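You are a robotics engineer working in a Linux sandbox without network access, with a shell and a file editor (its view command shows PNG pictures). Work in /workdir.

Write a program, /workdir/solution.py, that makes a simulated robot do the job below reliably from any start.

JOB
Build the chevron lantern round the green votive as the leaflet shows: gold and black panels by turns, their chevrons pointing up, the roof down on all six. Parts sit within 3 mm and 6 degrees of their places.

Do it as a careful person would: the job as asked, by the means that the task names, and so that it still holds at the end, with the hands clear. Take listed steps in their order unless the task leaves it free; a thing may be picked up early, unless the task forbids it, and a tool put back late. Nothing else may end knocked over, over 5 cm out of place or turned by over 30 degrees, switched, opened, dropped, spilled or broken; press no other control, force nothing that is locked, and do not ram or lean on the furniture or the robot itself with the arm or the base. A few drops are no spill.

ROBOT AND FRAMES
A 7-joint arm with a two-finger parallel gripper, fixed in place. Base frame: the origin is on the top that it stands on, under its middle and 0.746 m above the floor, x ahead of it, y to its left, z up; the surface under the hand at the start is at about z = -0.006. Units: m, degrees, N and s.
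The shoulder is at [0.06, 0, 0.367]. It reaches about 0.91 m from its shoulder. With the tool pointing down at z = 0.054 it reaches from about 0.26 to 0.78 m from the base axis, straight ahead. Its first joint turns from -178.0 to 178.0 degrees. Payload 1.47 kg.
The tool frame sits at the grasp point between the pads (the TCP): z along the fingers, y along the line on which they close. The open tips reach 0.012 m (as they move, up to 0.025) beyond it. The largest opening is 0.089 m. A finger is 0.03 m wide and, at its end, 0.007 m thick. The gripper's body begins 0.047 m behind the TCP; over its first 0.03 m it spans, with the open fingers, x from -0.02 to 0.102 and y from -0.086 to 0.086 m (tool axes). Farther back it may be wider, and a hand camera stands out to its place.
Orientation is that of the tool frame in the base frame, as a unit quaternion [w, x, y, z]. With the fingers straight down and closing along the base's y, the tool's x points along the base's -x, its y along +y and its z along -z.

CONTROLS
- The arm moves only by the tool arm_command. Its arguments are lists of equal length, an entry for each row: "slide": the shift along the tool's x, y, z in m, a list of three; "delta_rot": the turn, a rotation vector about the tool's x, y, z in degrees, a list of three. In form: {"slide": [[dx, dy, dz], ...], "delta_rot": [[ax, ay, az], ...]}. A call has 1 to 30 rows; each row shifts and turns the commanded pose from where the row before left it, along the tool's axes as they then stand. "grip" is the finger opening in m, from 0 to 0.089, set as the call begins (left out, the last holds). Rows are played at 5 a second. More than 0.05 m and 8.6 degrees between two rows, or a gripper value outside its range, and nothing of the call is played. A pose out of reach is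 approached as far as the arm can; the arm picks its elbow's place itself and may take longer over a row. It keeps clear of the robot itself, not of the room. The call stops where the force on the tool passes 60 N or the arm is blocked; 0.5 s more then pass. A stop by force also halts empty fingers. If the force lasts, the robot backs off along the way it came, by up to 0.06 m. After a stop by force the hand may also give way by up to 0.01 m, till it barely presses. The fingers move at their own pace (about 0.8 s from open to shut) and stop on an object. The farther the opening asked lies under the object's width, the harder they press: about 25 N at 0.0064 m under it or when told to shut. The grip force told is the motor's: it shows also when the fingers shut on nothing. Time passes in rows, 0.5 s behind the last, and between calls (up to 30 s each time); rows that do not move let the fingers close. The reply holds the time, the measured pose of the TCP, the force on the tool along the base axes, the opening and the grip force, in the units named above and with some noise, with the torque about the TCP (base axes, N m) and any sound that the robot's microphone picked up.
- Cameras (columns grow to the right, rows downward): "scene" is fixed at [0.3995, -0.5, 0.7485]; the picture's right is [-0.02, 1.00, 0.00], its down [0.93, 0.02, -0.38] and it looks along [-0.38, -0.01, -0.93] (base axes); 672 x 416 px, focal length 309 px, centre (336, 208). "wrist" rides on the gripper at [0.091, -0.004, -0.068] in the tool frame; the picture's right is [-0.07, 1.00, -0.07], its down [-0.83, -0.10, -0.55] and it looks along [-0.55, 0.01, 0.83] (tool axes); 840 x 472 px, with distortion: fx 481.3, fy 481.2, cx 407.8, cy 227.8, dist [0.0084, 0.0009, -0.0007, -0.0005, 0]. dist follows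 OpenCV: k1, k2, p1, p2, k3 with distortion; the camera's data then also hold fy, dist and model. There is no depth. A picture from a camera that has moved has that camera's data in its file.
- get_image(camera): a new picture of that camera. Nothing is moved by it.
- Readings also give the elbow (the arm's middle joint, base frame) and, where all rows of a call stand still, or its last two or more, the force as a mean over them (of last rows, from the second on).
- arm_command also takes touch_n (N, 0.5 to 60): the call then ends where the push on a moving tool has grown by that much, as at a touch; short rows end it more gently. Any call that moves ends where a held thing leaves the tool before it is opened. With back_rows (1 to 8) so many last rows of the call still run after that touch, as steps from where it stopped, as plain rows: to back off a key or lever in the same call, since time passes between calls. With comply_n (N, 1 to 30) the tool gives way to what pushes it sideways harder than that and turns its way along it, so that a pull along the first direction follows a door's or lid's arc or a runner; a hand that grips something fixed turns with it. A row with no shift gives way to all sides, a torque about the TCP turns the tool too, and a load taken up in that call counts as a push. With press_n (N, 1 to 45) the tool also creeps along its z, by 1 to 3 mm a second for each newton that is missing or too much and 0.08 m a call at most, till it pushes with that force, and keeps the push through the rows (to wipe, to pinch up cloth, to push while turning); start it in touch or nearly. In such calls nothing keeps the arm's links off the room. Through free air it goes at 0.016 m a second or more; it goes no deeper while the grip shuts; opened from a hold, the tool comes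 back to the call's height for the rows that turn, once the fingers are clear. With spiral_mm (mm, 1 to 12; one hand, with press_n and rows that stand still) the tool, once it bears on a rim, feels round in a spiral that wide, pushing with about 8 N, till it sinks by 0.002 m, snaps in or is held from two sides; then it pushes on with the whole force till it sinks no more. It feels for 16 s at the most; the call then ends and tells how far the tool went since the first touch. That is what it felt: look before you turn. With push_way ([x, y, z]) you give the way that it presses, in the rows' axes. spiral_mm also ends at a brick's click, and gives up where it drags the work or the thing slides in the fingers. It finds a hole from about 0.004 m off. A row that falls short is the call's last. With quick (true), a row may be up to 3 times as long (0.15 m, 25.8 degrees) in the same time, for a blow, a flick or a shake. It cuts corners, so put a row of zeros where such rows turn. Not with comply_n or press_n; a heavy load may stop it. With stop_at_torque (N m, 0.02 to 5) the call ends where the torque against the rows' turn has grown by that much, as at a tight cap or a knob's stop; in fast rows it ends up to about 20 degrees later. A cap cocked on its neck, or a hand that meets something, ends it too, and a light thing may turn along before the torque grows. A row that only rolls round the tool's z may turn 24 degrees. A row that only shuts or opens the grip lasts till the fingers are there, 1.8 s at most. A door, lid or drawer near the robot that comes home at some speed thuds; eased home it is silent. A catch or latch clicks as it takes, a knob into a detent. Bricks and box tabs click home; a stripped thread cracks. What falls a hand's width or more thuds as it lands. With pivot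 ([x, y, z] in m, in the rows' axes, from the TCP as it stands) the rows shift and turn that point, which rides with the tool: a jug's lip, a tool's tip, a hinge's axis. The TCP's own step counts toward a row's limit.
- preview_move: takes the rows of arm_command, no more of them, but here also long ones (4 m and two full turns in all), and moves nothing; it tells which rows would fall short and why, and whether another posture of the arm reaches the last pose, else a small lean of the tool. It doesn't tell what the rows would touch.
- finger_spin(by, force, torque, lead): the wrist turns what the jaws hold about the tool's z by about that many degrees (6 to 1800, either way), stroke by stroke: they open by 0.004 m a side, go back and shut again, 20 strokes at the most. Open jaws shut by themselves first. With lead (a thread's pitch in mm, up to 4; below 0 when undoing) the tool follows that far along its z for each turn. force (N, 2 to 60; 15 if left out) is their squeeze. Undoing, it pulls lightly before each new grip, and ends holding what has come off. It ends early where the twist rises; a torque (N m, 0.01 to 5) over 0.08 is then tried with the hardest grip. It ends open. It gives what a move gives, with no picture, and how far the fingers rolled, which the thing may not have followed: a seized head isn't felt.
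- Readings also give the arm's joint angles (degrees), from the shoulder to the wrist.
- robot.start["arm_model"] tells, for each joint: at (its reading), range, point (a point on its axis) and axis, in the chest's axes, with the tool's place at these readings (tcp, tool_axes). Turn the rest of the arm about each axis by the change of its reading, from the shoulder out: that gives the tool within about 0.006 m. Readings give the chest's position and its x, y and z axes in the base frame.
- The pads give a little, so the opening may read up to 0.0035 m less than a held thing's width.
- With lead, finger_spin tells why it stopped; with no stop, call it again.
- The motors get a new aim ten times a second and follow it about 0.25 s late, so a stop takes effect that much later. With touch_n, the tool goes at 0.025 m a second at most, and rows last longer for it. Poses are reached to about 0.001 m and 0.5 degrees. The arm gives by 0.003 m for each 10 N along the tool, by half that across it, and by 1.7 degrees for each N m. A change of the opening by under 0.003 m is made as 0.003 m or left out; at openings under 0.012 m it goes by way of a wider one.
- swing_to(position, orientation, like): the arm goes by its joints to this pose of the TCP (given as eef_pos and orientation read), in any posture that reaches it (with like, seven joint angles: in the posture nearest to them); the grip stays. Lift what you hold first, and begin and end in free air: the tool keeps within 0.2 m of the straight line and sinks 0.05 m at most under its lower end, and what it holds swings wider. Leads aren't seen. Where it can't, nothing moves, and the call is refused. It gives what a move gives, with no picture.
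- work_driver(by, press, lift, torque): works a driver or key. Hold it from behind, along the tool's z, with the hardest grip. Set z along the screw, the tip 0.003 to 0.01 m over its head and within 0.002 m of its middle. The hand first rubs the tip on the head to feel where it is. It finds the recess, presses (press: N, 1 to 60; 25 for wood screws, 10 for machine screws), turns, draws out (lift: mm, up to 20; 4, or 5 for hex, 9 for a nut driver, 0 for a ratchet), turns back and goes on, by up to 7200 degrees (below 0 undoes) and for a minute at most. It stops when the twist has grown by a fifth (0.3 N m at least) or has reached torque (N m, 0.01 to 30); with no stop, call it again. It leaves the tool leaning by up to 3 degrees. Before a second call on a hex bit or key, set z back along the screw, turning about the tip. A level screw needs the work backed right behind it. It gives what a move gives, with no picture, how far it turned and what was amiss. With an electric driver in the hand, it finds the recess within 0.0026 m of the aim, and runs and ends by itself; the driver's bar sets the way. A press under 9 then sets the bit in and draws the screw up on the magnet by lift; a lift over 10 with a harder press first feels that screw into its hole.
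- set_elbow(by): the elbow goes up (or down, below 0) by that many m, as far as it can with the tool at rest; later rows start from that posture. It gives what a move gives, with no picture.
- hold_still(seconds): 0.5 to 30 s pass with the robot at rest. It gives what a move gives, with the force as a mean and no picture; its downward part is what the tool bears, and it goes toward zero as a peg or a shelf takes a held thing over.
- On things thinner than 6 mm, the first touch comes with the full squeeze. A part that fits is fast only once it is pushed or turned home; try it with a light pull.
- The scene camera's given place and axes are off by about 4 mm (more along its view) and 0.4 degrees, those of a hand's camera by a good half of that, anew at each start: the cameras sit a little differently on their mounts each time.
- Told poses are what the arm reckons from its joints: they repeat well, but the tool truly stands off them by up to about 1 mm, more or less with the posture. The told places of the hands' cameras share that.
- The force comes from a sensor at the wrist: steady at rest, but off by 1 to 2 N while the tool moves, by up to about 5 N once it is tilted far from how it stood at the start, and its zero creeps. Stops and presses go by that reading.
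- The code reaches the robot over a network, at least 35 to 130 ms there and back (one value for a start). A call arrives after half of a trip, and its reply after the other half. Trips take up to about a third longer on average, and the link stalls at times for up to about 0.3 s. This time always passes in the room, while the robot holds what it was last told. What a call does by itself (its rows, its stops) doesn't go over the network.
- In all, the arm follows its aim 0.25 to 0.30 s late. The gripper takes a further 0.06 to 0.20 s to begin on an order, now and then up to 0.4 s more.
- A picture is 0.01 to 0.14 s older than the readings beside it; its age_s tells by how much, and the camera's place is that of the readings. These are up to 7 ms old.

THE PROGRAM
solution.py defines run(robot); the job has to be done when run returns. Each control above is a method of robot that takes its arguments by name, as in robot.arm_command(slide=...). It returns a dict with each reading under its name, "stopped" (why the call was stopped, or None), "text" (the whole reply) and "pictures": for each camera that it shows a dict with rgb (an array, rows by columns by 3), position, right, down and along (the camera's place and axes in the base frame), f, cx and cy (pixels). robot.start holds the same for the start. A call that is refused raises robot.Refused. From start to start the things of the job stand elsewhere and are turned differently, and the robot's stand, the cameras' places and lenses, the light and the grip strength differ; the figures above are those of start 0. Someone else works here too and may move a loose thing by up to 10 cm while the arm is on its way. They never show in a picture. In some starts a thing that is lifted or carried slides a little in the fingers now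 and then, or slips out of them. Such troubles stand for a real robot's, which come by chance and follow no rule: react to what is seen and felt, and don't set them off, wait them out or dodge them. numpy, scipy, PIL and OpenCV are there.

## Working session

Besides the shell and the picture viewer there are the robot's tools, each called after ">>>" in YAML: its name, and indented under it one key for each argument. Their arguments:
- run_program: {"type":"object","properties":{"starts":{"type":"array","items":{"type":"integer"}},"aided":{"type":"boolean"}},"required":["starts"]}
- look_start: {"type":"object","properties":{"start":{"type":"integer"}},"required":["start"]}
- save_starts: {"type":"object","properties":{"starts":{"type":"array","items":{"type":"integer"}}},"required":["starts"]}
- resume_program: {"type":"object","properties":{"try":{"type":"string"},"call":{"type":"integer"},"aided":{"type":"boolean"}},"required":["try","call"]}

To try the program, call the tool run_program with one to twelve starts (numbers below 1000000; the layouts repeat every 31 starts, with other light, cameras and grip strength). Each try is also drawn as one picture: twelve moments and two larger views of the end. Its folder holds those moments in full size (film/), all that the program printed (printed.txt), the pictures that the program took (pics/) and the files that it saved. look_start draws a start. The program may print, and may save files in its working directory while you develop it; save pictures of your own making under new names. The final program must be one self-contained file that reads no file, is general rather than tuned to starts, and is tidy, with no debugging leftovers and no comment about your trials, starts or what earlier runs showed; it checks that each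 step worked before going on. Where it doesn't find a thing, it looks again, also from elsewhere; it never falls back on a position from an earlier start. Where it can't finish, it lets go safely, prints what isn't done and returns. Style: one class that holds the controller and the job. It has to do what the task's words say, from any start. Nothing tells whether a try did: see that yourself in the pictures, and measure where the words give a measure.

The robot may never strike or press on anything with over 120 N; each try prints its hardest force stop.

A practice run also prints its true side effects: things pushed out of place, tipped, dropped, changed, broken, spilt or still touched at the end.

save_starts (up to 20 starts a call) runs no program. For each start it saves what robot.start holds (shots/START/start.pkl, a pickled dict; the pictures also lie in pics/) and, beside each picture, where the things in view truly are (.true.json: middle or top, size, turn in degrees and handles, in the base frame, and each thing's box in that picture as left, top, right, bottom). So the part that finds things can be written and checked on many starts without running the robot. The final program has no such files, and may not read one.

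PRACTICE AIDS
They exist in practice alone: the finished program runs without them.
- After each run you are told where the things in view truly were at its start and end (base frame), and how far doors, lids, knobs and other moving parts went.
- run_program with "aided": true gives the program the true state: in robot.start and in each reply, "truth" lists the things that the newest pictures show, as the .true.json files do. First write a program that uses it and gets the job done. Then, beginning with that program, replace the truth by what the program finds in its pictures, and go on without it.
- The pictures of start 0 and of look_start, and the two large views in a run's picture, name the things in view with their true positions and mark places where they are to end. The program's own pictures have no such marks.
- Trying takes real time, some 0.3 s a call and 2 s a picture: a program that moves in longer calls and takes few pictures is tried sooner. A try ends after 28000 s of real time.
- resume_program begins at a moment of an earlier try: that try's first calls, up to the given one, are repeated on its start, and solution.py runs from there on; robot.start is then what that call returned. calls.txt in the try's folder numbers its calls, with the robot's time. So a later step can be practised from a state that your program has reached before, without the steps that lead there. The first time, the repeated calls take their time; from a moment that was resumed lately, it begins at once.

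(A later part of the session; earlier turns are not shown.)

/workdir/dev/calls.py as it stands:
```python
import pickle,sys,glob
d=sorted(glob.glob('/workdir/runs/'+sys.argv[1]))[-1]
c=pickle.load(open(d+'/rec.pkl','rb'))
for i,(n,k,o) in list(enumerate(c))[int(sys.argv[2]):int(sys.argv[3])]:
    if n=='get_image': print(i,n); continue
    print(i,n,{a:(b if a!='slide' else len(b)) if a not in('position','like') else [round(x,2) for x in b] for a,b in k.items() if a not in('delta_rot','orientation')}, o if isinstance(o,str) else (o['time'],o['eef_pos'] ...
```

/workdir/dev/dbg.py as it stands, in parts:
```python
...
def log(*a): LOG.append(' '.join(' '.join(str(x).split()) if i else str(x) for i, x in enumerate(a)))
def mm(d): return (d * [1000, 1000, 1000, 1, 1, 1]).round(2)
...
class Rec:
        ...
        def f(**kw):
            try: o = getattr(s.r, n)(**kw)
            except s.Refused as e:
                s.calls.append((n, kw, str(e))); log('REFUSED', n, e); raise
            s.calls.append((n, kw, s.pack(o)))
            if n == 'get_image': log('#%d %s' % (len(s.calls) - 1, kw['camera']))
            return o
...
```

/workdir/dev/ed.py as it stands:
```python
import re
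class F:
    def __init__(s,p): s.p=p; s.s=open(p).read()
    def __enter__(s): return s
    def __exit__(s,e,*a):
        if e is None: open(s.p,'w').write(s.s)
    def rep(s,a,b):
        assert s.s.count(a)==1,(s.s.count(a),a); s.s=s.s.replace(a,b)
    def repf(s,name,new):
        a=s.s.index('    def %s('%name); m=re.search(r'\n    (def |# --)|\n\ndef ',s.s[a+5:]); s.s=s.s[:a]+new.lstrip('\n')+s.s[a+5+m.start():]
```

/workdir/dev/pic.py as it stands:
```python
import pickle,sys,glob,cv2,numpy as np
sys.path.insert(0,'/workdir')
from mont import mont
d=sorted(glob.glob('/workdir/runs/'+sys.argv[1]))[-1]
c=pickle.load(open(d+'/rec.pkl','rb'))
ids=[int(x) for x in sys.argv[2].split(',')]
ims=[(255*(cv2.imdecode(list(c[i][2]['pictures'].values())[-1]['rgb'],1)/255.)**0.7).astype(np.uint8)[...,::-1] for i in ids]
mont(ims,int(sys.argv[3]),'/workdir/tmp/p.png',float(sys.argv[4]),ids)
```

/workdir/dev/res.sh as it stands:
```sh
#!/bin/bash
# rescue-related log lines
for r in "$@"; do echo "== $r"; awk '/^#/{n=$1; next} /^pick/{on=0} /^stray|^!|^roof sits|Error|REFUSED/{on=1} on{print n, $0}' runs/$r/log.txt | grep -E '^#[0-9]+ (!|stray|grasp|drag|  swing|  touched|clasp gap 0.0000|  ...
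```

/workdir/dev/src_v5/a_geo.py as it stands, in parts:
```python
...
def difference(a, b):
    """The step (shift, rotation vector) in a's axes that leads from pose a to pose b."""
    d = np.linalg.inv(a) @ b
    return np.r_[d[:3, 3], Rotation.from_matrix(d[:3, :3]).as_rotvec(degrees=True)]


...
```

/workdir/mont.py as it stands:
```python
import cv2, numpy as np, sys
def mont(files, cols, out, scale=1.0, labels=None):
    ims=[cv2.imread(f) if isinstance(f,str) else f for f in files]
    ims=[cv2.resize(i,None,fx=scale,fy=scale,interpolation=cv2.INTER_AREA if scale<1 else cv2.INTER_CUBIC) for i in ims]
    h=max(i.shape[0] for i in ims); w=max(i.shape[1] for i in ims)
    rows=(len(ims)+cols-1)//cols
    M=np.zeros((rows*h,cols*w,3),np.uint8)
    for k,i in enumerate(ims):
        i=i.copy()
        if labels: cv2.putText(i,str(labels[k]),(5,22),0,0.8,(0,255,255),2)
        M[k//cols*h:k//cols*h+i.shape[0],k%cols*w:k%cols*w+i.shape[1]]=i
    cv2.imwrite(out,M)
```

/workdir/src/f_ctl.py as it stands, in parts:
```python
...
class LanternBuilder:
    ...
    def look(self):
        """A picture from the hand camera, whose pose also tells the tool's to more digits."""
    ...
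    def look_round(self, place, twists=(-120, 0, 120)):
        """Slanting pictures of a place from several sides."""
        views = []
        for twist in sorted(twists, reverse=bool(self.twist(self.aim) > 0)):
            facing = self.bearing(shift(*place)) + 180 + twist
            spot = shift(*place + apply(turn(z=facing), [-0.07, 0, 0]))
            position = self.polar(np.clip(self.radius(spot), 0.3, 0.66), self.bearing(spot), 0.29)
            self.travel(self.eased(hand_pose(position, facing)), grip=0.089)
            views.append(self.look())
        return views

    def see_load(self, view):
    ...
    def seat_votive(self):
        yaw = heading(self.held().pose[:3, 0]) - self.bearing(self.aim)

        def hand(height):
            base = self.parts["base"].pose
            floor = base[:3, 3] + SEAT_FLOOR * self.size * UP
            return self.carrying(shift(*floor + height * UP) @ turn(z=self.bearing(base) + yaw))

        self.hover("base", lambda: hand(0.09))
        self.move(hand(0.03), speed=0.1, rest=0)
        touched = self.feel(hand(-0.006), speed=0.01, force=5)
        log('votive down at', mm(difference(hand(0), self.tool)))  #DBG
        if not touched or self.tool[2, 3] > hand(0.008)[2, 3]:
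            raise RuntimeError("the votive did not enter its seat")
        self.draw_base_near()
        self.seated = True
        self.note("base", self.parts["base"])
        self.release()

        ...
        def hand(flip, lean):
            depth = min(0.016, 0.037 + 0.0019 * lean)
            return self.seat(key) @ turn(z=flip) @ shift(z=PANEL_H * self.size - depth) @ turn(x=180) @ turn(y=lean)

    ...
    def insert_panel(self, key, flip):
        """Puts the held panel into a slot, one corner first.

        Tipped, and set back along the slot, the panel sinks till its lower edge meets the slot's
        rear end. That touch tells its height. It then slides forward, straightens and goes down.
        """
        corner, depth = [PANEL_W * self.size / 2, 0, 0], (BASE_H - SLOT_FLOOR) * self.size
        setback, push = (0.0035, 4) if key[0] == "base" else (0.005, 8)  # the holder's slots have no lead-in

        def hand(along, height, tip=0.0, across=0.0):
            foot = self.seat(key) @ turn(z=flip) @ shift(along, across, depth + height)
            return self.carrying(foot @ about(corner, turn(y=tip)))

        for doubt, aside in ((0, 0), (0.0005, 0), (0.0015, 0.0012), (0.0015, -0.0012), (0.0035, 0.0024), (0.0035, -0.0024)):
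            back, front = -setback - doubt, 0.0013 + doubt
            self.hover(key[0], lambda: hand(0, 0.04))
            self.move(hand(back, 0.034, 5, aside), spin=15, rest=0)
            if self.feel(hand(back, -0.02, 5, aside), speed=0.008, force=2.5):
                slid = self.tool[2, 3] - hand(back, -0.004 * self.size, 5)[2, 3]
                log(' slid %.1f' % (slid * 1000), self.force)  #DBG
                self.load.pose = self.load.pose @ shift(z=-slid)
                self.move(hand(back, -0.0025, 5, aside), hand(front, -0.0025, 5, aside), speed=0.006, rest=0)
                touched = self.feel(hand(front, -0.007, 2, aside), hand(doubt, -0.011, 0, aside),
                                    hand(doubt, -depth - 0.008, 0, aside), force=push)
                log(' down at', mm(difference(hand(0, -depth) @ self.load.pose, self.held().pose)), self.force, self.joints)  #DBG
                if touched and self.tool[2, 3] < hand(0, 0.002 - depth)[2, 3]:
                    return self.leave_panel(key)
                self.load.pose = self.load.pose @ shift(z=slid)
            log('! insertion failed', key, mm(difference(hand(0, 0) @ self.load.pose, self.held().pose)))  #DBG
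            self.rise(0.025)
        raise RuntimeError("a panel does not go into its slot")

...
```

>>> run_program:
  starts: [31,32,41,44,46,51,60,61]

```text
start 31: the program ran to its end; ended at 314 s after 152 calls; force stops 0; side effects: none; picture: runs/027_start31/film.png
truly, at the start (base frame, m): green votive middle [0.17, -0.257, 0.028], turned 17.0 degrees; gold chevron panel middle [0.35, -0.455, 0.06], turned 164.0 degrees; black chevron panel middle [0.416, -0.535, 0.06], turned 164.0 degrees; gold chevron panel middle [0.334, -0.512, 0.06], turned 164.0 degrees; black chevron panel middle [0.4, -0.592, 0.06], turned 164.0 degrees; gold chevron panel middle [0.432, -0.478, 0.06], turned 164.0 degrees; black chevron panel middle [0.318, -0.569, 0.06], turned 164.0 degrees; lantern roof middle [-0.086, -0.379, 0.027], turned 25.0 degrees; kitchen scale middle [0.432, 0.226, 0.173], turned -5.0 degrees
truly, at the end (base frame, m): gold chevron panel middle [0.256, -0.437, 0.06], turned 80.0 degrees; black chevron panel middle [0.224, -0.475, 0.06], turned 20.0 degrees; gold chevron panel middle [0.175, -0.467, 0.06], turned 141.0 degrees; black chevron panel middle [0.157, -0.42, 0.06], turned 80.0 degrees; gold chevron panel middle [0.188, -0.381, 0.06], turned 20.0 degrees; black chevron panel middle [0.239, -0.389, 0.06], turned 140.0 degrees; lantern roof middle [0.207, -0.429, 0.14], turned 20.0 degrees; lantern base middle [0.207, -0.428, 0.005], turned 140.0 degrees; panel holder middle [0.376, -0.521, 0.006], turned 164.0 degrees; lantern leaflet middle [0.052, -0.7, 0.12], turned 142.0 degrees
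The lantern is built.

start 32: the program ran to its end; ended at 708 s after 332 calls; force stops 0; side effects: none; picture: runs/027_start32/film.png
truly, at the start (base frame, m): green votive middle [0.057, -0.659, 0.027], turned 50.0 degrees; gold chevron panel middle [0.07, -0.212, 0.058], turned -79.0 degrees; black chevron panel middle [0.128, -0.201, 0.058], turned -79.0 degrees; gold chevron panel middle [0.145, -0.286, 0.058], turned -79.0 degrees; black chevron panel middle [0.187, -0.189, 0.058], turned -79.0 degrees; gold chevron panel middle [0.086, -0.297, 0.058], turned -79.0 degrees; black chevron panel middle [0.203, -0.274, 0.058], turned -79.0 degrees; lantern roof middle [0.244, -0.731, 0.026], turned -16.0 degrees; lantern leaflet middle [0.434, -0.447, 0.118], turned -100.0 degrees; lantern base middle [0.134, -0.492, 0.004], turned -113.0 degrees; panel holder middle [0.134, -0.244, 0.004], turned -79.0 degrees; pump stem middle [0.315, -0.071, 0.071], turned -99.0 degrees
truly, at the end (base frame, m): gold chevron panel middle [0.093, -0.522, 0.058], turned -53.0 degrees; black chevron panel middle [0.14, -0.542, 0.058], turned 8.0 degrees; gold chevron panel middle [0.127, -0.441, 0.058], turned 8.0 degrees; black chevron panel middle [0.086, -0.473, 0.058], turned -112.0 degrees; lantern roof middle [0.133, -0.492, 0.14], turned 8.0 degrees; lantern base middle [0.134, -0.492, 0.004], turned -112.0 degrees; panel holder middle [0.134, -0.244, 0.004], turned -79.0 degrees; lantern leaflet middle [0.434, -0.447, 0.118], turned -100.0 degrees
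Setback: a panel does not go into its slot
Setback: a panel does not go into its slot
The lantern is built.

start 41: the program ran to its end; ended at 305 s after 150 calls; force stops 0; side effects: none; picture: runs/027_start41/film.png
truly, at the start (base frame, m): green votive middle [0.693, 0.047, 0.032], turned -165.0 degrees; gold chevron panel middle [0.278, 0.191, 0.062], turned 0.0 degrees; black chevron panel middle [0.278, 0.249, 0.062], turned 0.0 degrees; gold chevron panel middle [0.362, 0.307, 0.062], turned 0.0 degrees; black chevron panel middle [0.278, 0.307, 0.062], turned 0.0 degrees; gold chevron panel middle [0.362, 0.191, 0.062], turned 0.0 degrees; black chevron panel middle [0.362, 0.249, 0.062], turned 0.0 degrees; lantern roof middle [0.772, 0.344, 0.03], turned 7.0 degrees; panel holder middle [0.32, 0.247, 0.009], turned 0.0 degrees; lantern base middle [0.533, 0.299, 0.009], turned -36.0 degrees; lantern leaflet middle [0.52, 0.548, 0.139], turned -1.0 degrees; pump head middle [0.156, 0.239, 0.009], turned 6.0 degrees; pump holder middle [0.099, 0.345, 0.027], turned -34.0 degrees
truly, at the end (base frame, m): green votive middle [0.533, 0.298, 0.041], turned -137.0 degrees; gold chevron panel middle [0.583, 0.294, 0.062], turned 84.0 degrees; gold chevron panel middle [0.512, 0.344, 0.062], turned 24.0 degrees; black chevron panel middle [0.554, 0.254, 0.062], turned 24.0 degrees; gold chevron panel middle [0.504, 0.259, 0.062], turned -36.0 degrees; black chevron panel middle [0.484, 0.304, 0.062], turned 84.0 degrees; lantern roof middle [0.534, 0.299, 0.141], turned 24.0 degrees; lantern base middle [0.533, 0.299, 0.009], turned -36.0 degrees; lantern leaflet middle [0.52, 0.548, 0.139], turned -1.0 degrees; panel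 holder middle [0.32, 0.247, 0.009], turned 0.0 degrees; pump head middle [0.156, 0.239, 0.009], turned 6.0 degrees
The lantern is built.

start 44: the program ran to its end; ended at 298 s after 150 calls; force stops 0; side effects: none; picture: runs/027_start44/film.png
truly, at the start (base frame, m): green votive middle [0.646, 0.254, 0.027], turned -63.0 degrees; gold chevron panel middle [0.31, 0.34, 0.054], turned 33.0 degrees; black chevron panel middle [0.253, 0.426, 0.054], turned 33.0 degrees; gold chevron panel middle [0.372, 0.381, 0.054], turned 33.0 degrees; black chevron panel middle [0.344, 0.424, 0.054], turned 33.0 degrees; gold chevron panel middle [0.281, 0.383, 0.054], turned 33.0 degrees; black chevron panel middle [0.315, 0.467, 0.054], turned 33.0 degrees; lantern roof middle [0.79, 0.381, 0.026], turned 130.0 degrees; lantern base middle [0.507, 0.41, 0.007], turned 48.0 degrees; panel holder middle [0.314, 0.402, 0.007], turned 33.0 degrees; pump head middle [0.181, 0.285, 0.009], turned 6.0 degrees; pump stem middle [0.101, 0.384, 0.079], turned -3.0 degrees
truly, at the end (base frame, m): gold chevron panel middle [0.55, 0.424, 0.054], turned 108.0 degrees; black chevron panel middle [0.516, 0.454, 0.054], turned -12.0 degrees; gold chevron panel middle [0.475, 0.439, 0.054], turned 48.0 degrees; black chevron panel middle [0.54, 0.381, 0.054], turned 48.0 degrees; gold chevron panel middle [0.499, 0.368, 0.054], turned -12.0 degrees; black chevron panel middle [0.466, 0.397, 0.054], turned 108.0 degrees; lantern roof middle [0.508, 0.41, 0.124], turned 168.0 degrees; lantern base middle [0.508, 0.411, 0.007], turned 48.0 degrees; panel holder middle [0.314, 0.402, 0.007], turned 33.0 degrees; lantern leaflet middle [0.563, 0.674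, 0.122], turned 7.0 degrees; pump head middle [0.181, 0.285, 0.009], turned 6.0 degrees
The lantern is built.

start 46: the program ran to its end; ended at 623 s after 332 calls; force stops 0; side effects: none; picture: runs/027_start46/film.png
truly, at the start (base frame, m): green votive middle [0.379, 0.294, 0.026], turned 136.0 degrees; gold chevron panel middle [0.713, 0.118, 0.056], turned 179.0 degrees; black chevron panel middle [0.714, 0.175, 0.056], turned 179.0 degrees; gold chevron panel middle [0.628, 0.062, 0.056], turned 179.0 degrees; black chevron panel middle [0.711, 0.06, 0.056], turned 179.0 degrees; gold chevron panel middle [0.63, 0.177, 0.056], turned 179.0 degrees; black chevron panel middle [0.629, 0.119, 0.056], turned 179.0 degrees; lantern roof middle [0.228, 0.14, 0.025], turned 168.0 degrees; lantern base middle [0.448, 0.12, 0.004], turned -135.0 degrees; panel holder middle [0.671, 0.121, 0.004], turned 179.0 degrees
truly, at the end (base frame, m): green votive middle [0.446, 0.119, 0.036], turned 111.0 degrees; gold chevron panel middle [0.411, 0.153, 0.056], turned -134.0 degrees; black chevron panel middle [0.399, 0.106, 0.056], turned -75.0 degrees; black chevron panel middle [0.481, 0.084, 0.056], turned -134.0 degrees; gold chevron panel middle [0.434, 0.071, 0.056], turned 166.0 degrees; black chevron panel middle [0.458, 0.166, 0.056], turned 166.0 degrees; lantern roof middle [0.446, 0.119, 0.135], turned 166.0 degrees; lantern base middle [0.447, 0.118, 0.004], turned -134.0 degrees; lantern leaflet middle [0.519, -0.195, 0.122], turned 173.0 degrees; panel holder middle [0.671, 0.121, 0.004], turned 179.0 degrees
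Setback: a part slipped out of the fingers
Setback: a fallen panel has to be gripped anew
Setback: a part slipped out of the fingers
The lantern is built.

start 51: the program ran to its end; ended at 349 s after 186 calls; force stops 0; side effects: none; picture: runs/027_start51/film.png
truly, at the start (base frame, m): green votive middle [0.594, -0.162, 0.025], turned 174.0 degrees; gold chevron panel middle [0.372, -0.022, 0.052], turned -3.0 degrees; black chevron panel middle [0.375, 0.029, 0.052], turned -3.0 degrees; gold chevron panel middle [0.45, 0.025, 0.052], turned -3.0 degrees; black chevron panel middle [0.378, 0.081, 0.052], turned -3.0 degrees; gold chevron panel middle [0.447, -0.026, 0.052], turned -3.0 degrees; black chevron panel middle [0.453, 0.077, 0.052], turned -3.0 degrees; lantern roof middle [0.756, -0.023, 0.024], turned -3.0 degrees; panel holder middle [0.412, 0.025, 0.005], turned -3.0 degrees; lantern base middle [0.587, 0.02, 0.005], turned -33.0 degrees; kitchen scale tare button middle [0.603, -0.661, 0.184], slid to -0.0 (shut 0.0, open 0.002)
truly, at the end (base frame, m): green votive middle [0.586, 0.019, 0.033], turned -167.0 degrees; gold chevron panel middle [0.629, 0.018, 0.052], turned 87.0 degrees; black chevron panel middle [0.609, 0.057, 0.052], turned -33.0 degrees; black chevron panel middle [0.606, -0.019, 0.052], turned 27.0 degrees; gold chevron panel middle [0.562, -0.018, 0.052], turned -32.0 degrees; black chevron panel middle [0.541, 0.022, 0.052], turned 87.0 degrees; lantern roof middle [0.585, 0.02, 0.123], turned 27.0 degrees; lantern base middle [0.585, 0.02, 0.005], turned -33.0 degrees; panel holder middle [0.412, 0.025, 0.005], turned -3.0 degrees; lantern leaflet middle [0.7, 0.279, 0.136],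 turned -13.0 degrees
truly, parts that move: kitchen scale tare button slides from 0 (shut) to 2 (open) mm: -0 at the start, -0 to -0 on the way, -0 at the end
Setback: the votive did not enter its seat
The lantern is built.

start 60: the program ran to its end; ended at 306 s after 150 calls; force stops 0; side effects: none; picture: runs/027_start60/film.png
truly, at the start (base frame, m): green votive middle [0.755, -0.032, 0.021], turned 162.0 degrees; gold chevron panel middle [0.473, 0.266, 0.048], turned -2.0 degrees; black chevron panel middle [0.4, 0.32, 0.048], turned -2.0 degrees; gold chevron panel middle [0.471, 0.215, 0.048], turned -2.0 degrees; black chevron panel middle [0.397, 0.218, 0.048], turned -2.0 degrees; gold chevron panel middle [0.399, 0.269, 0.048], turned -2.0 degrees; black chevron panel middle [0.475, 0.317, 0.048], turned -2.0 degrees; lantern roof middle [0.804, 0.2, 0.02], turned 167.0 degrees; pump stem middle [0.27, 0.265, 0.074], turned -23.0 degrees; pump stem middle [0.208, 0.292, 0.074], turned -23.0 degrees; panel holder middle [0.436, 0.265, 0.001], turned -2.0 degrees; pump holder middle [0.239, 0.279, 0.022], turned -23.0 degrees; pump head middle [0.231, 0.183, 0.003], turned -26.0 degrees; lantern base middle [0.598, 0.219, 0.001], turned 50.0 degrees; lantern leaflet middle [0.674, 0.482, 0.12], turned -2.0 degrees; pump head middle [0.178, 0.158, 0.003], turned 14.0 degrees
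truly, at the end (base frame, m): green votive middle [0.598, 0.218, 0.029], turned -173.0 degrees; gold chevron panel middle [0.564, 0.246, 0.048], turned 50.0 degrees; black chevron panel middle [0.631, 0.191, 0.048], turned 50.0 degrees; gold chevron panel middle [0.59, 0.176, 0.048], turned -10.0 degrees; black chevron panel middle [0.605, 0.262, 0.048], turned -10.0 degrees; black chevron panel middle [0.557, 0.203, 0.048], turned 110.0 degrees; lantern roof middle [0.598, 0.218, 0.117], turned -130.0 degrees; lantern base middle [0.598, 0.219, 0.001], turned 50.0 degrees; panel holder middle [0.436, 0.265, 0.001], turned -2.0 degrees; pump stem middle [0.27, 0.265, 0.074], turned -23.0 degrees; lantern leaflet middle [0.674, 0.482, 0.12], turned -2.0 degrees; pump stem middle [0.208, 0.292, 0.074], turned -23.0 degrees
The lantern is built.

start 61: the program ran to its end; ended at 314 s after 150 calls; force stops 0; side effects: none; picture: runs/027_start61/film.png
truly, at the start (base frame, m): green votive middle [0.719, 0.141, 0.033], turned -9.0 degrees; gold chevron panel middle [0.334, 0.229, 0.064], turned 22.0 degrees; black chevron panel middle [0.312, 0.283, 0.064], turned 22.0 degrees; gold chevron panel middle [0.369, 0.369, 0.064], turned 22.0 degrees; black chevron panel middle [0.413, 0.261, 0.064], turned 22.0 degrees; gold chevron panel middle [0.29, 0.337, 0.064], turned 22.0 degrees; black chevron panel middle [0.391, 0.315, 0.064], turned 22.0 degrees; lantern roof middle [0.755, 0.287, 0.032], turned 101.0 degrees; kitchen scale middle [0.829, -0.453, 0.178], turned -92.0 degrees
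truly, at the end (base frame, m): gold chevron panel middle [0.592, 0.196, 0.064], turned 76.0 degrees; gold chevron panel middle [0.53, 0.256, 0.064], turned 16.0 degrees; gold chevron panel middle [0.509, 0.172, 0.064], turned -44.0 degrees; black chevron panel middle [0.495, 0.22, 0.064], turned 76.0 degrees; lantern roof middle [0.544, 0.208, 0.144], turned 76.0 degrees; lantern base middle [0.544, 0.208, 0.011], turned 16.0 degrees; panel holder middle [0.353, 0.297, 0.011], turned 22.0 degrees; lantern leaflet middle [0.624, 0.512, 0.131], turned -1.0 degrees; pump head middle [0.152, 0.231, 0.011], turned 46.0 degrees
The lantern is built.
```

```bash
cd /workdir && grep -nE "^pick|slid|down at|^!|clasp" runs/027_start32/log.txt | cut -c1-150 | head -64; grep -nE "votive|^!|clasp|load" runs/027_start51/log.txt | cut -c1-150 | head -24
```

```text
45:clasp gap 0.0605 want 0.0604 [0. 0.9 1.8] [-0.07 0.22 -0.18 0.1 0.12 0.01] [-89.3 59.9 -1.6 73.5 2.1 46.6 -1.2]
50:votive down at [ 0.64 0.5 -3.29 0.19 0.17 0.22]
59:pick ('holder', 2) gold yellow 0.44
63:clasp gap 0.0033 want 0.0030 [0.1 0.3 0.3] [-0.38 -0.16 -0.07 0.04 -0.13 -0.04] [-78.3 1.6 -6.9 163.6 0.6 15. -6.6]
67: slid -4.1 [-1. 0.3 -0.8]
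68: down at [-0.71 0.04 15.56 -0.05 4.64 0.21] [3.4 0.2 0. ] [ -75. 19.2 -8. 133.5 15.2 28.4 -103.4]
69:! insertion failed ('base', 0) [-1.04 0.04 -4.81 -0.05 4.64 0.21]
73: slid 2.2 [0.2 0.2 0.3]
74: down at [-0.83 -0.3 13.16 -0.21 3.85 0.09] [2.5 0.7 0.4] [ -73.7 18.6 -9. 133.4 13.6 29. -101.5]
75:! insertion failed ('base', 0) [-0.68 -0.29 -0.93 -0.21 3.85 0.09]
79: slid 2.3 [0.2 0.8 0.4]
80: down at [-0.89 0.77 15.92 -0.53 4.22 0.15] [ 0.5 0.7 -0.4] [ -73. 18.5 -10. 132.8 14.3 30.1 -102.4]
81:! insertion failed ('base', 0) [-0.72 0.79 1.93 -0.53 4.22 0.15]
85: slid 2.5 [ 0.5 -0.3 -0.1]
86: down at [-0.54 -0.21 8.13 0.08 1.19 0.24] [ 2.8 -0.9 -0.5] [-69.3 19.2 -11.9 134. 10.6 27.5 -97.5]
87:! insertion failed ('base', 0) [-0.49 -0.22 -5.65 0.08 1.19 0.24]
91: slid 5.7 [0.2 0.4 0.1]
92: down at [ 5.68 2.45 14.72 0.11 3.48 -0.01] [-0.3 -0.1 0.6] [ -70.9 18.2 -12.5 133.2 14.6 29.7 -102.8]
93:! insertion failed ('base', 0) [ 6.03 2.44 4.13 0.11 3.48 -0.01]
97: slid 6.7 [ 0.2 -0.1 0.5]
98: down at [ 4.96 -2.19 13.45 0.18 2.79 0.19] [ 0.3 -0.2 0.9] [ -70.1 17.5 -12.8 134.4 13.4 29. -101.7]
99:! insertion failed ('base', 0) [ 5.29 -2.21 3.86 0.18 2.79 0.19]
100:! setback t171 place_panels a panel does not go into its slot
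140:pick ('holder', 2) gold yellow 0.44
144:clasp gap 0.0033 want 0.0030 [0. 0.3 0.3] [ 0.1 0.36 0.32 -0.01 -0.04 -0.27] [-106.6 2. 20.4 163.4 -2.5 14.9 -4.8]
148: slid -2.0 [-1.1 0. -0.5]
149: down at [-0.75 -0.21 10.94 0.04 2.52 0.17] [ 2.5 0.6 -1. ] [-94.4 19.6 11.3 133.9 -2.7 26.9 -89.1]
150:! insertion failed ('base', 0) [-0.84 -0.21 -7.38 0.04 2.52 0.17]
154: slid -0.5 [0.1 0.5 0.1]
155: down at [-0.67 -0.28 14.72 -0.08 4.25 0.29] [ 2.2 1.1 -1. ] [-97.4 19. 13.3 133.8 0. 27.9 -92.7]
156:! insertion failed ('base', 0) [-0.71 -0.28 -2.09 -0.08 4.25 0.29]
160: slid 2.5 [-0.1 0.6 -0.2]
161: down at [ 3.42 1.98 14.9 0.43 3.19 0.02] [ 0.2 -0.1 0.5] [-98. 18.6 13.9 133.9 -2.6 27.8 -90.3]
162:! insertion failed ('base', 0) [3.56 1.96 1.1 0.43 3.19 0.02]
166: slid -0.5 [0.1 0.3 0.4]
167: down at [-0.32 -0.43 14.2 0.14 4.13 0.01] [3.9 0.6 0.2] [-99.2 19.1 15.1 134.1 -1.6 27.4 -91.2]
168:! insertion failed ('base', 0) [-0.35 -0.43 -2.58 0.14 4.13 0.01]
172: slid 3.8 [-0.1 0.1 0.2]
173: down at [ 6.19 2.39 12.83 0.15 2.4 -0.25] [-0.1 0.2 0. ] [-95.4 18.7 11.4 133.4 -2.7 28.2 -89.7]
174:! insertion failed ('base', 0) [ 6.35 2.38 0.34 0.15 2.4 -0.25]
178: slid -0.4 [-0.2 -0.4 0.4]
179: down at [-0.12 -1.1 15.87 0.21 5.27 0.44] [ 0.8 -0.2 -0.2] [-96.1 18.5 11.5 134.3 3.7 27.7 -96.6]
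180:! insertion failed ('base', 0) [-0.15 -1.1 -0.81 0.21 5.27 0.44]
181:! setback t382 place_panels a panel does not go into its slot
211:pick ('holder', 2) gold yellow 0.95
215:clasp gap 0.0033 want 0.0030 [ 0. 0.2 -0.3] [-0.3 -0.14 0.2 -0.16 -0.02 0.01] [-76.1 1.6 -9.2 163.8 0.8 14.7 -7. ]
219: slid -0.9 [0. 0.4 0.2]
220: down at [ 0.08 0.18 0.11 0.07 0. -0.02] [-0.4 0.4 0.4] [-66.6 21.3 -13.9 133.9 11.6 25.7 -97.5]
229:pick ('holder', 1) gold yellow 0.83
233:clasp gap 0.0033 want 0.0030 [ 0.1 0.2 -0.2] [-0.05 0.06 0.47 -0.04 0.12 0.17] [-60.6 1.6 -13.1 163.8 1.3 14.5 4.4]
237: slid -0.8 [ 0. 0.4 -0.1]
238: down at [-0.15 -0.57 0.23 0.04 -0.01 -0.1 ] [0.4 0.6 0.3] [-68.7 32.5 -17.9 115.7 17. 34.1 -45.3]
247:pick ('holder', 5) gold yellow 0.35
251:clasp gap 0.0033 want 0.0030 [0.6 0.2 0. ] [ 0.32 0.36 0.46 0.11 0.03 -0.05] [-70.3 -8.1 -19.8 171.8 -10.3 25.9 -1. ]
255: slid -0.9 [0. 0.2 0.3]
256: down at [ 0.11 -0.29 0.15 0.19 0.09 0.18] [-0.2 0.4 0.3] [-83.6 35.5 5.6 106.5 2.9 46.4 31.5]
265:pick ('holder', 0) black yellow 0.19
269:clasp gap 0.0033 want 0.0030 [ 0. 0.2 -0.3] [ 0.05 0.13 -0.15 -0.03 0.05 -0.23] [-72.8 2.9 9.3 161.8 -1.6 15.3 17. ]
273: slid -0.8 [0. 0.3 0.2]
274: down at [-0.36 -0.13 0.04 0. 0. 0.1 ] [-0.1 0.4 0. ] [-87.5 24.1 0.6 127.9 -0.5 28. 25.9]
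283:pick ('holder', 3) black yellow 0.02
287:clasp gap 0.0033 want 0.0030 [-0.1 0.2 -0.2] [ 0.07 -0.29 -0. 0.1 0.09 0.04] [-64.2 -8.3 8.2 173.7 9.6 19.2 13.8]
291: slid -0.9 [-0.1 0.5 0.2]
292: down at [-0.08 0.09 0.04 -0.07 -0.05 0.04] [0.6 0.6 0.4] [-86.5 34.9 6.5 109.1 -14.2 37.5 -77.2]
34:  cand votive [([0.607, -0.168], 0.94, 0.94), ([0.483, 0.125], 0.08, 0.51), ([0.653, -0.111], 0.07, 0.41), ([0.392, -0.156], 0.01, 0.04)]
37:  cand votive [([0.594, -0.163], 0.73, 0.78)]
38:found votive [ 594.4 -162.8 -5.5] yaw 0.00 tilt 0.00 k 0.9468 sup 0.78 seen 1.00 rms 0.60
41:  refit votive [ 593.8 -162.2 -5.5] yaw 0.00 tilt 0.00 k 0.9471 sup 0.85 seen 1.00 rms 0.62 moved [-0.63 0.67 0.01 0. 0. 0. ]
44:  refit votive [ 593.8 -162.3 -4.8] yaw 0.00 tilt 0.00 k 0.9471 sup 0.72 seen 0.62 rms 0.67 moved [ 0.02 -0.17 0.74 0. 0. 0. ]
45:clasp gap 0.0520 want 0.0527 [0.6 0.3 1. ] [-0.24 0.33 -0.61 -0.19 0.1 -0.03] [-22.5 44.1 5.8 105.6 -8.2 30.6 5.6]
48:  load [587.5 19.9 93.2] yaw 19.04 tilt 0.41 k 0.9471 sup 0.73 seen 0.43 rms 0.49 [0.03 0.08 0.51 0.21 0.2 0. ]
50:votive down at [ 0.08 -0.13 -8.96 0. 0.17 -0.03]
51:! setback t56 place_votive the votive did not enter its seat
57:  cand votive [([0.595, -0.162], 0.82, 0.82)]
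60:  cand votive [([0.595, -0.162], 0.81, 0.81)]
61:found votive [ 595.3 -161.7 -5.4] yaw 0.00 tilt 0.00 k 0.9472 sup 0.81 seen 1.00 rms 0.54
64:  refit votive [ 594.2 -162.3 -5.4] yaw 0.00 tilt 0.00 k 0.9471 sup 0.86 seen 1.00 rms 0.59 moved [-1.11 -0.6 0.01 0. 0. 0. ]
67:  refit votive [ 593.7 -162.1 -5.4] yaw 0.00 tilt 0.00 k 0.9471 sup 0.71 seen 0.63 rms 0.70 moved [-0.49 0.19 0.02 0. 0. 0. ]
68:clasp gap 0.0520 want 0.0527 [ 0.1 -0.2 0.2] [ 0.02 -0.23 -0.5 0.11 -0.13 -0.08] [-16.6 44. -0.3 105.3 0.7 30.7 -0.6]
71:  load [588. 20.1 92.3] yaw 18.89 tilt 0.21 k 0.9471 sup 0.75 seen 0.43 rms 0.59 [ 0.33 0.23 0.19 -0.17 -0.1 -0. ]
73:votive down at [-0.38 0.38 -0.11 0. 0.17 0.2 ]
77:seated votive [589.3 20.4 2.9] yaw 27.13 tilt 0.00 k 0.9471 sup 0.80 seen 1.00 rms 0.55 [ 0.94 -0.58 -0.14 0. 0. -0. ]
86:clasp gap 0.0027 want 0.0027 [0.6 0.5 0.3] [ 0.63 0. 0.24 -0.23 0.11 0.04] [ -3.5 16.4 6. 145. -5.9 18.7 11.1]
104:clasp gap 0.0027 want 0.0027 [ 0.2 0.2 -0.2] [-0.38 -0.19 -0.31 -0.01 -0.03 -0.08] [ -5.9 15.8 1.5 145.6 -1.2 18.6 -0.2]
122:clasp gap 0.0027 want 0.0027 [ 0.2 0.3 -0.3] [ 0.23 0.45 0.04 -0. 0.09 0.26] [ -6.8 6.8 2. 160.5 -0.9 12.5 -0.5]
140:clasp gap 0.0027 want 0.0027 [ 0.3 0.4 -0.4] [ 0.22 -0.44 -0.1 -0.23 0.1 0.26] [ 13.3 17.3 -2.2 143.1 1.2 19.5 13.6]
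158:clasp gap 0.0027 want 0.0027 [ 0.2 0.4 -0.2] [-0.16 -0.41 -0.13 -0.03 -0.01 -0.19] [ 14.9 8.6 -0.8 157.6 0.4 13.8 16.7]
176:clasp gap 0.0027 want 0.0027 [0.1 0. 0. ] [ 0.09 -0.08 0.56 0.09 -0.02 -0.08] [ 11.2 7.4 -5.5 159.8 3.6 12.8 5.4]
```

```bash
cd /workdir && dev/res.sh 027_start46 | cut -c1-260
```

```text
== 027_start46
68 ! lost 139.9 [0.6258 0.0655 0.2542] | ! a part slipped out of the fingers
88 stray tilt 81 sup 0.91 [0.533 0.061 0.006] roll -9 
94 lay flat 1 90 [ 0.3 0.34 -0.01] lean 10 room 0.14 | grasp edge lean 9 twist -9 then 80 cost 0.55 [-0. 0.015 0.045] | sw 0.27 2 | sw 0.27 8 | sw 0.21 2
111 touched 0.6
117 load sup 0.97 [ 0.13 -0.35 -0.6 -0.18 -0.21 0.25] | stand None | lay flat 1 90 [ 0.3 0.34 -0.01] lean 10 room 0.14 | sw 0.04 2 | sw 0.15 7 | sw 0.15 2 | ! a fallen panel has to be gripped anew
150 stray tilt 89 sup 0.97 [ 0.305 0.341 -0.007] roll 0  | grasp edge lean 50 twist 92 then 40 cost 2.70 [0. 0.024 0.063] | sw 0.27 2 | sw 0.27 8 | sw 0.21 5
170 touched 2.0 | ! lost 323.3 [0.3117 0.3361 0.0435] | ! a part slipped out of the fingers
189 stray tilt 89 sup 0.95 [ 0.305 0.341 -0.007] roll 0  | grasp edge lean 50 twist 95 then 40 cost 2.80 [-0. 0.024 0.086] | sw 0.27 2 | sw 0.27 8 | sw 0.21 5
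209 touched 2.4
215 load sup 0.93 [ 0.66 -0. -0.88 -1.65 -0.09 -0.2 ] | stand ('holder', 3, 'lean 38 twist 70') | sw 0.04 5 | sw 0.04 5 | sw 0.04 4
234 load sup 0.99 [ 0.04 0.18 0.04 1.39 -0.05 0.05] | slid 1.9
332 roof sits tilt 0 sup 0.82 [ 0.2 0.32 -0.65 -0.08 -0.01 0.08]
```

```bash
cd /workdir && sed -n '55,72p;136,147p;207,218p' runs/027_start32/log.txt | cut -c1-150
```

```text
#34 wrist
  look t69 aim err [-0.08 -0.35 0.54 -0.11 -0.12 0.11] [-79.8 -12.2 -6.2 163.3 -2.8 29.1 -4.1]
  refit holder [ 133.9 -242.9 -9.9] yaw 100.67 tilt 0.00 k 1.0867 sup 0.97 seen 0.65 rms 0.33 moved [ 0.24 0.2 -0.01 0. 0. -0.1 ]
   panel holder 2 sup 0.87 seen 0.81 [-1.24 0.09 -0.12 2.41 -0.02 0.37]
pick ('holder', 2) gold yellow 0.44
#36 wrist
  look t72 aim err [-0.35 -0.04 -0.08 -0.13 -0.13 0.01] [-78.3 1.6 -6.9 163.5 0.6 15.1 -6.5]
   panel holder 2 sup 0.91 seen 0.48 [-1.4 0.26 -0.04 2.41 -0.03 0.3 ]
clasp gap 0.0033 want 0.0030 [0.1 0.3 0.3] [-0.38 -0.16 -0.07 0.04 -0.13 -0.04] [-78.3 1.6 -6.9 163.6 0.6 15. -6.6]
#40 wrist
  look t81 aim err [-0.23 -0.37 -0.02 0.02 -0.01 0.23] [-70.2 12.3 -11. 133.6 3.9 34.6 -91.3]
  refit base [ 133.1 -491.7 -9.5] yaw 7.21 tilt 0.00 k 1.0867 sup 0.98 seen 0.68 rms 0.25 moved [-0.64 -0.16 -0. 0. 0. -0.02]
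 slid -4.1 [-1. 0.3 -0.8]
 down at [-0.71 0.04 15.56 -0.05 4.64 0.21] [3.4 0.2 0. ] [ -75. 19.2 -8. 133.5 15.2 28.4 -103.4]
! insertion failed ('base', 0) [-1.04 0.04 -4.81 -0.05 4.64 0.21]
#48 wrist
  look t96 aim err [ 0.48 0.16 -0.55 -0.2 -0.12 0.01] [-70. 12.2 -11.2 133.6 3.8 34.4 -91.3]
  refit base [ 133.3 -491.7 -9.5] yaw 7.22 tilt 0.00 k 1.0867 sup 0.98 seen 0.66 rms 0.25 moved [ 0.14 -0.09 0. 0. 0. 0. ]
#128 wrist
  look t276 aim err [-0.24 0.01 -0.34 -0.15 -0.04 -0.07] [-104. -13.2 20.6 163.3 9.4 29.4 -13.1]
  refit holder [ 133.8 -243.1 -9.9] yaw 100.76 tilt 0.00 k 1.0867 sup 0.99 seen 0.65 rms 0.34 moved [ 0.15 0.34 -0.01 0. 0. -0.11]
   panel holder 2 sup 0.87 seen 0.81 [-2.07 0.26 -0.18 3.17 -0.04 0.35]
pick ('holder', 2) gold yellow 0.44
#130 wrist
  look t279 aim err [-0.01 0.4 -0.03 -0.13 -0.04 -0.16] [-106.6 2. 20.3 163.3 -2.6 14.9 -4.7]
   panel holder 2 sup 0.85 seen 0.47 [-0.06 -0.02 0.18 3.46 0.04 -0.17]
clasp gap 0.0033 want 0.0030 [0. 0.3 0.3] [ 0.1 0.36 0.32 -0.01 -0.04 -0.27] [-106.6 2. 20.4 163.4 -2.5 14.9 -4.8]
#134 wrist
  look t288 aim err [ 0.23 -0.08 -0.25 -0.19 -0.15 -0.11] [-94.9 12.4 13.3 133.5 -5.1 34.6 -85.1]
  refit base [ 133.1 -491.7 -9.3] yaw 7.36 tilt 0.00 k 1.0867 sup 0.97 seen 0.66 rms 0.24 moved [ 0.77 0.27 -1.06 0. 0. 0.23]
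#214 wrist
  look t462 aim err [-0.37 -0.07 -0.13 -0.21 0.02 -0.06] [-77.8 -12.4 -8.4 163.4 -3.9 29. -3.5]
  refit holder [ 133.5 -243.1 -9.9] yaw 100.90 tilt 0.00 k 1.0867 sup 0.98 seen 0.64 rms 0.30 moved [ 0.25 0.57 0. 0. 0. -0.02]
   panel holder 2 sup 0.79 seen 0.82 [-0.26 -0.17 0.03 -2.3 0. 0.04]
pick ('holder', 2) gold yellow 0.95
#216 wrist
  look t466 aim err [-0.18 -0.08 -0.02 -0.19 0.02 -0.04] [-76.1 1.6 -9.2 163.7 0.7 14.7 -6.9]
   panel holder 2 sup 0.76 seen 0.47 [-0.72 -0.21 -0.04 -1.98 -0.01 -0.13]
clasp gap 0.0033 want 0.0030 [ 0. 0.2 -0.3] [-0.3 -0.14 0.2 -0.16 -0.02 0.01] [-76.1 1.6 -9.2 163.8 0.8 14.7 -7. ]
#220 wrist
  look t474 aim err [ 0.28 -0.35 -0.47 -0.14 -0.19 0.11] [-63.8 12.4 -17.5 133.7 6.3 34.5 -93.2]
  refit base [ 132.7 -491.5 -9.3] yaw 7.50 tilt 0.00 k 1.0867 sup 0.98 seen 0.65 rms 0.24 moved [ 0.39 0.52 -1.14 0. 0. 0.18]
```

```bash
cd /workdir && python3 dev/pic.py 027_start32 36,40,134,220 2 0.9; python3 dev/calls.py 027_start32 35 46 | cut -c1-170
```

```text
35 arm_command {'slide': 13, 'touch_n': 3.0, 'grip': 0.02} (72.5, [0.0837, -0.2975, 0.1001], [-78.3, 1.6, -6.9, 163.5, 0.6, 15.1, -6.5], [0.1, 0.3, 0.2], 0.0205) 
36 get_image
37 arm_command {'slide': 2, 'grip': 0.0} (74.3, [0.0836, -0.2975, 0.1002], [-78.3, 1.6, -6.9, 163.6, 0.6, 15.0, -6.6], [0.1, 0.3, 0.3], 0.0033) 
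38 arm_command {'slide': 5} (75.9, [0.0835, -0.2977, 0.1254], [-78.5, -5.0, -7.4, 163.7, -1.9, 21.5, -4.8], [0.1, 0.3, -0.5], 0.0033) 
39 arm_command {'slide': 21} (80.8, [0.1266, -0.4399, 0.1566], [-70.2, 12.3, -11.0, 133.6, 3.9, 34.6, -91.3], [0.1, 0.3, -0.3], 0.0033) 
40 get_image
41 arm_command {'slide': 2} (82.0, [0.1209, -0.4419, 0.1529], [-74.2, 12.9, -9.3, 133.4, 12.2, 34.4, -100.6], [0.0, 0.1, -0.5], 0.0033) 
42 arm_command {'slide': 30, 'touch_n': 2.5} (88.3, [0.1203, -0.4417, 0.1103], [-74.9, 19.4, -7.9, 133.5, 15.3, 28.1, -103.3], [-1.0, 0.3, -0.8], 0.0033) 
43 arm_command {'slide': 6} (90.1, [0.1181, -0.4421, 0.1128], [-75.8, 19.0, -7.5, 133.4, 16.2, 28.7, -104.7], [2.8, 1.0, 0.7], 0.0033) 
44 arm_command {'slide': 26, 'touch_n': 4} (91.5, [0.119, -0.4419, 0.1117], [-75.0, 19.2, -8.0, 133.5, 15.2, 28.4, -103.4], [3.4, 0.2, 0.0], 0.0033) 
45 arm_command {'slide': 4} (92.9, [0.1183, -0.4419, 0.1358], [-73.2, 15.3, -9.9, 133.8, 11.8, 31.5, -100.4], [0.3, 0.2, -0.6], 0.0033) 
```

View /workdir/tmp/p.png

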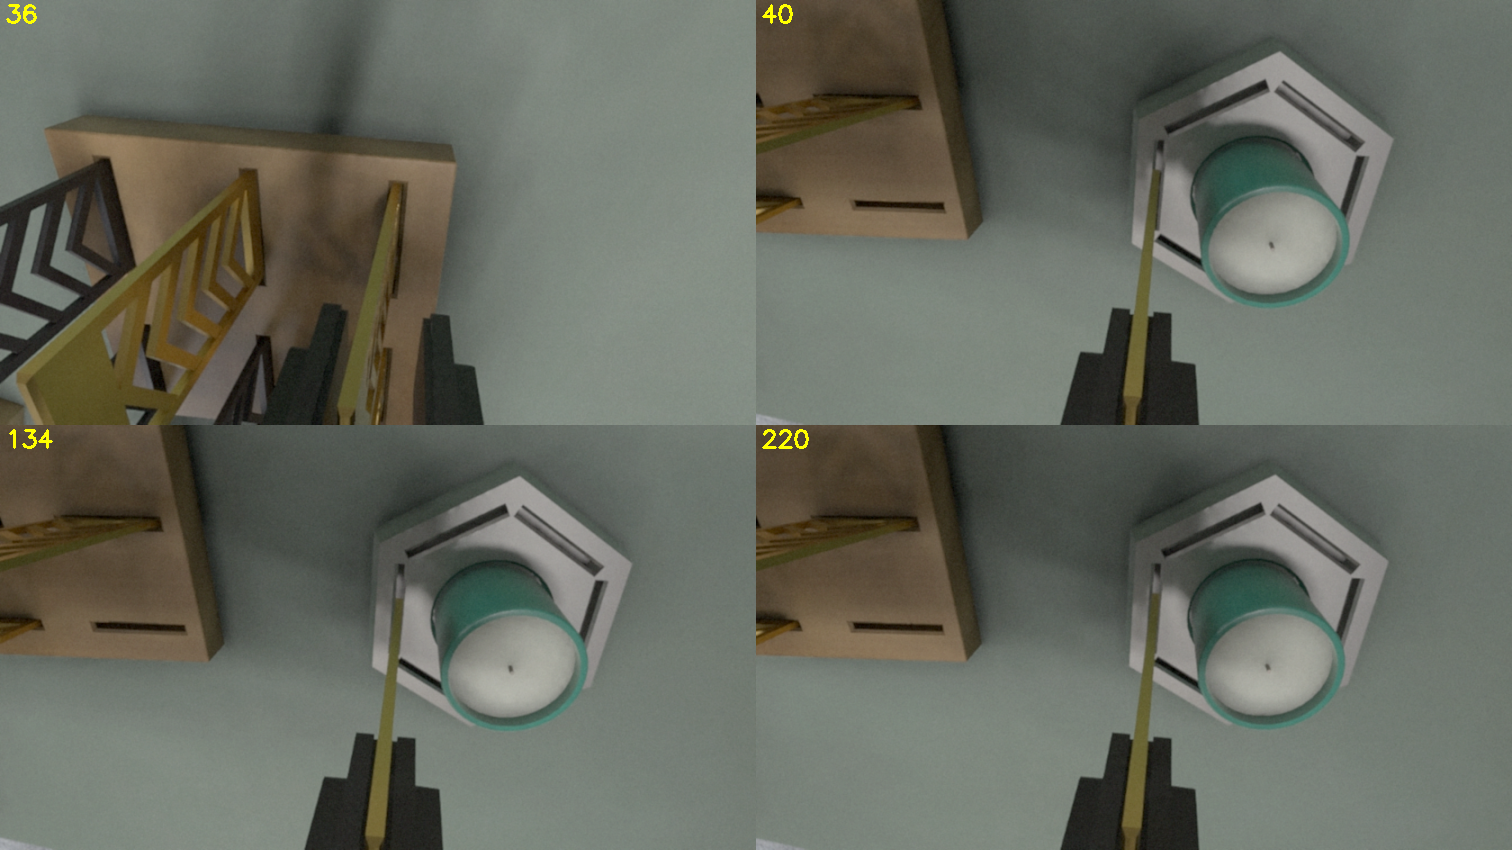

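```bash
cd /workdir && python3 - <<'E'
import sys; sys.path.insert(0,'dev')
from ed import F
with F('src/f_ctl.py') as f:
    f.rep('''        setback, push = (0.0035, 4) if key[0] == "base" else (0.005, 8)  # the holder's slots have no lead-in
''','')
    f.rep('back, front = -setback - doubt, 0.0013 + doubt','back, front = -0.005 - doubt, 0.0008 + doubt')
    f.rep('force=push)','force=8)')
    f.rep('''        log('votive down at', mm(difference(hand(0), self.tool)))  #DBG
''','''        self.look()
        log('votive down at', mm(difference(hand(0), self.tool)))  #DBG
''')
E
./mk.sh; cat > dev/ins.sh <<'E'
#!/bin/bash
# compact insertion log of a batch
for d in runs/$1_start*; do echo "== ${d#runs/} $(grep -E '^votive down' $d/log.txt | sed -E 's/.*\[ ?//' | awk '{printf "vot %.1f ",$3}') $(grep -E '^roof sits' $d/log.txt | sed -E 's/.*\[ ?//' | awk '{printf "roof %.1f %.1f %.1f ",$1,$2,$3}')"
grep -E '^ slid|^ down at|^!' $d/log.txt | sed -E 's/[][]/ /g' | awk '/^ slid/{printf "s%s ",$2} /^ down/{printf "(%.1f %.1f F%.0f) ",$3,$5,sqrt($9*$9+$10*$10)} /^!/{printf "\n%s\n",substr($0,1,80)}' | grep -v '^$'; done
E
chmod +x dev/ins.sh
```

```text
(no output)
```

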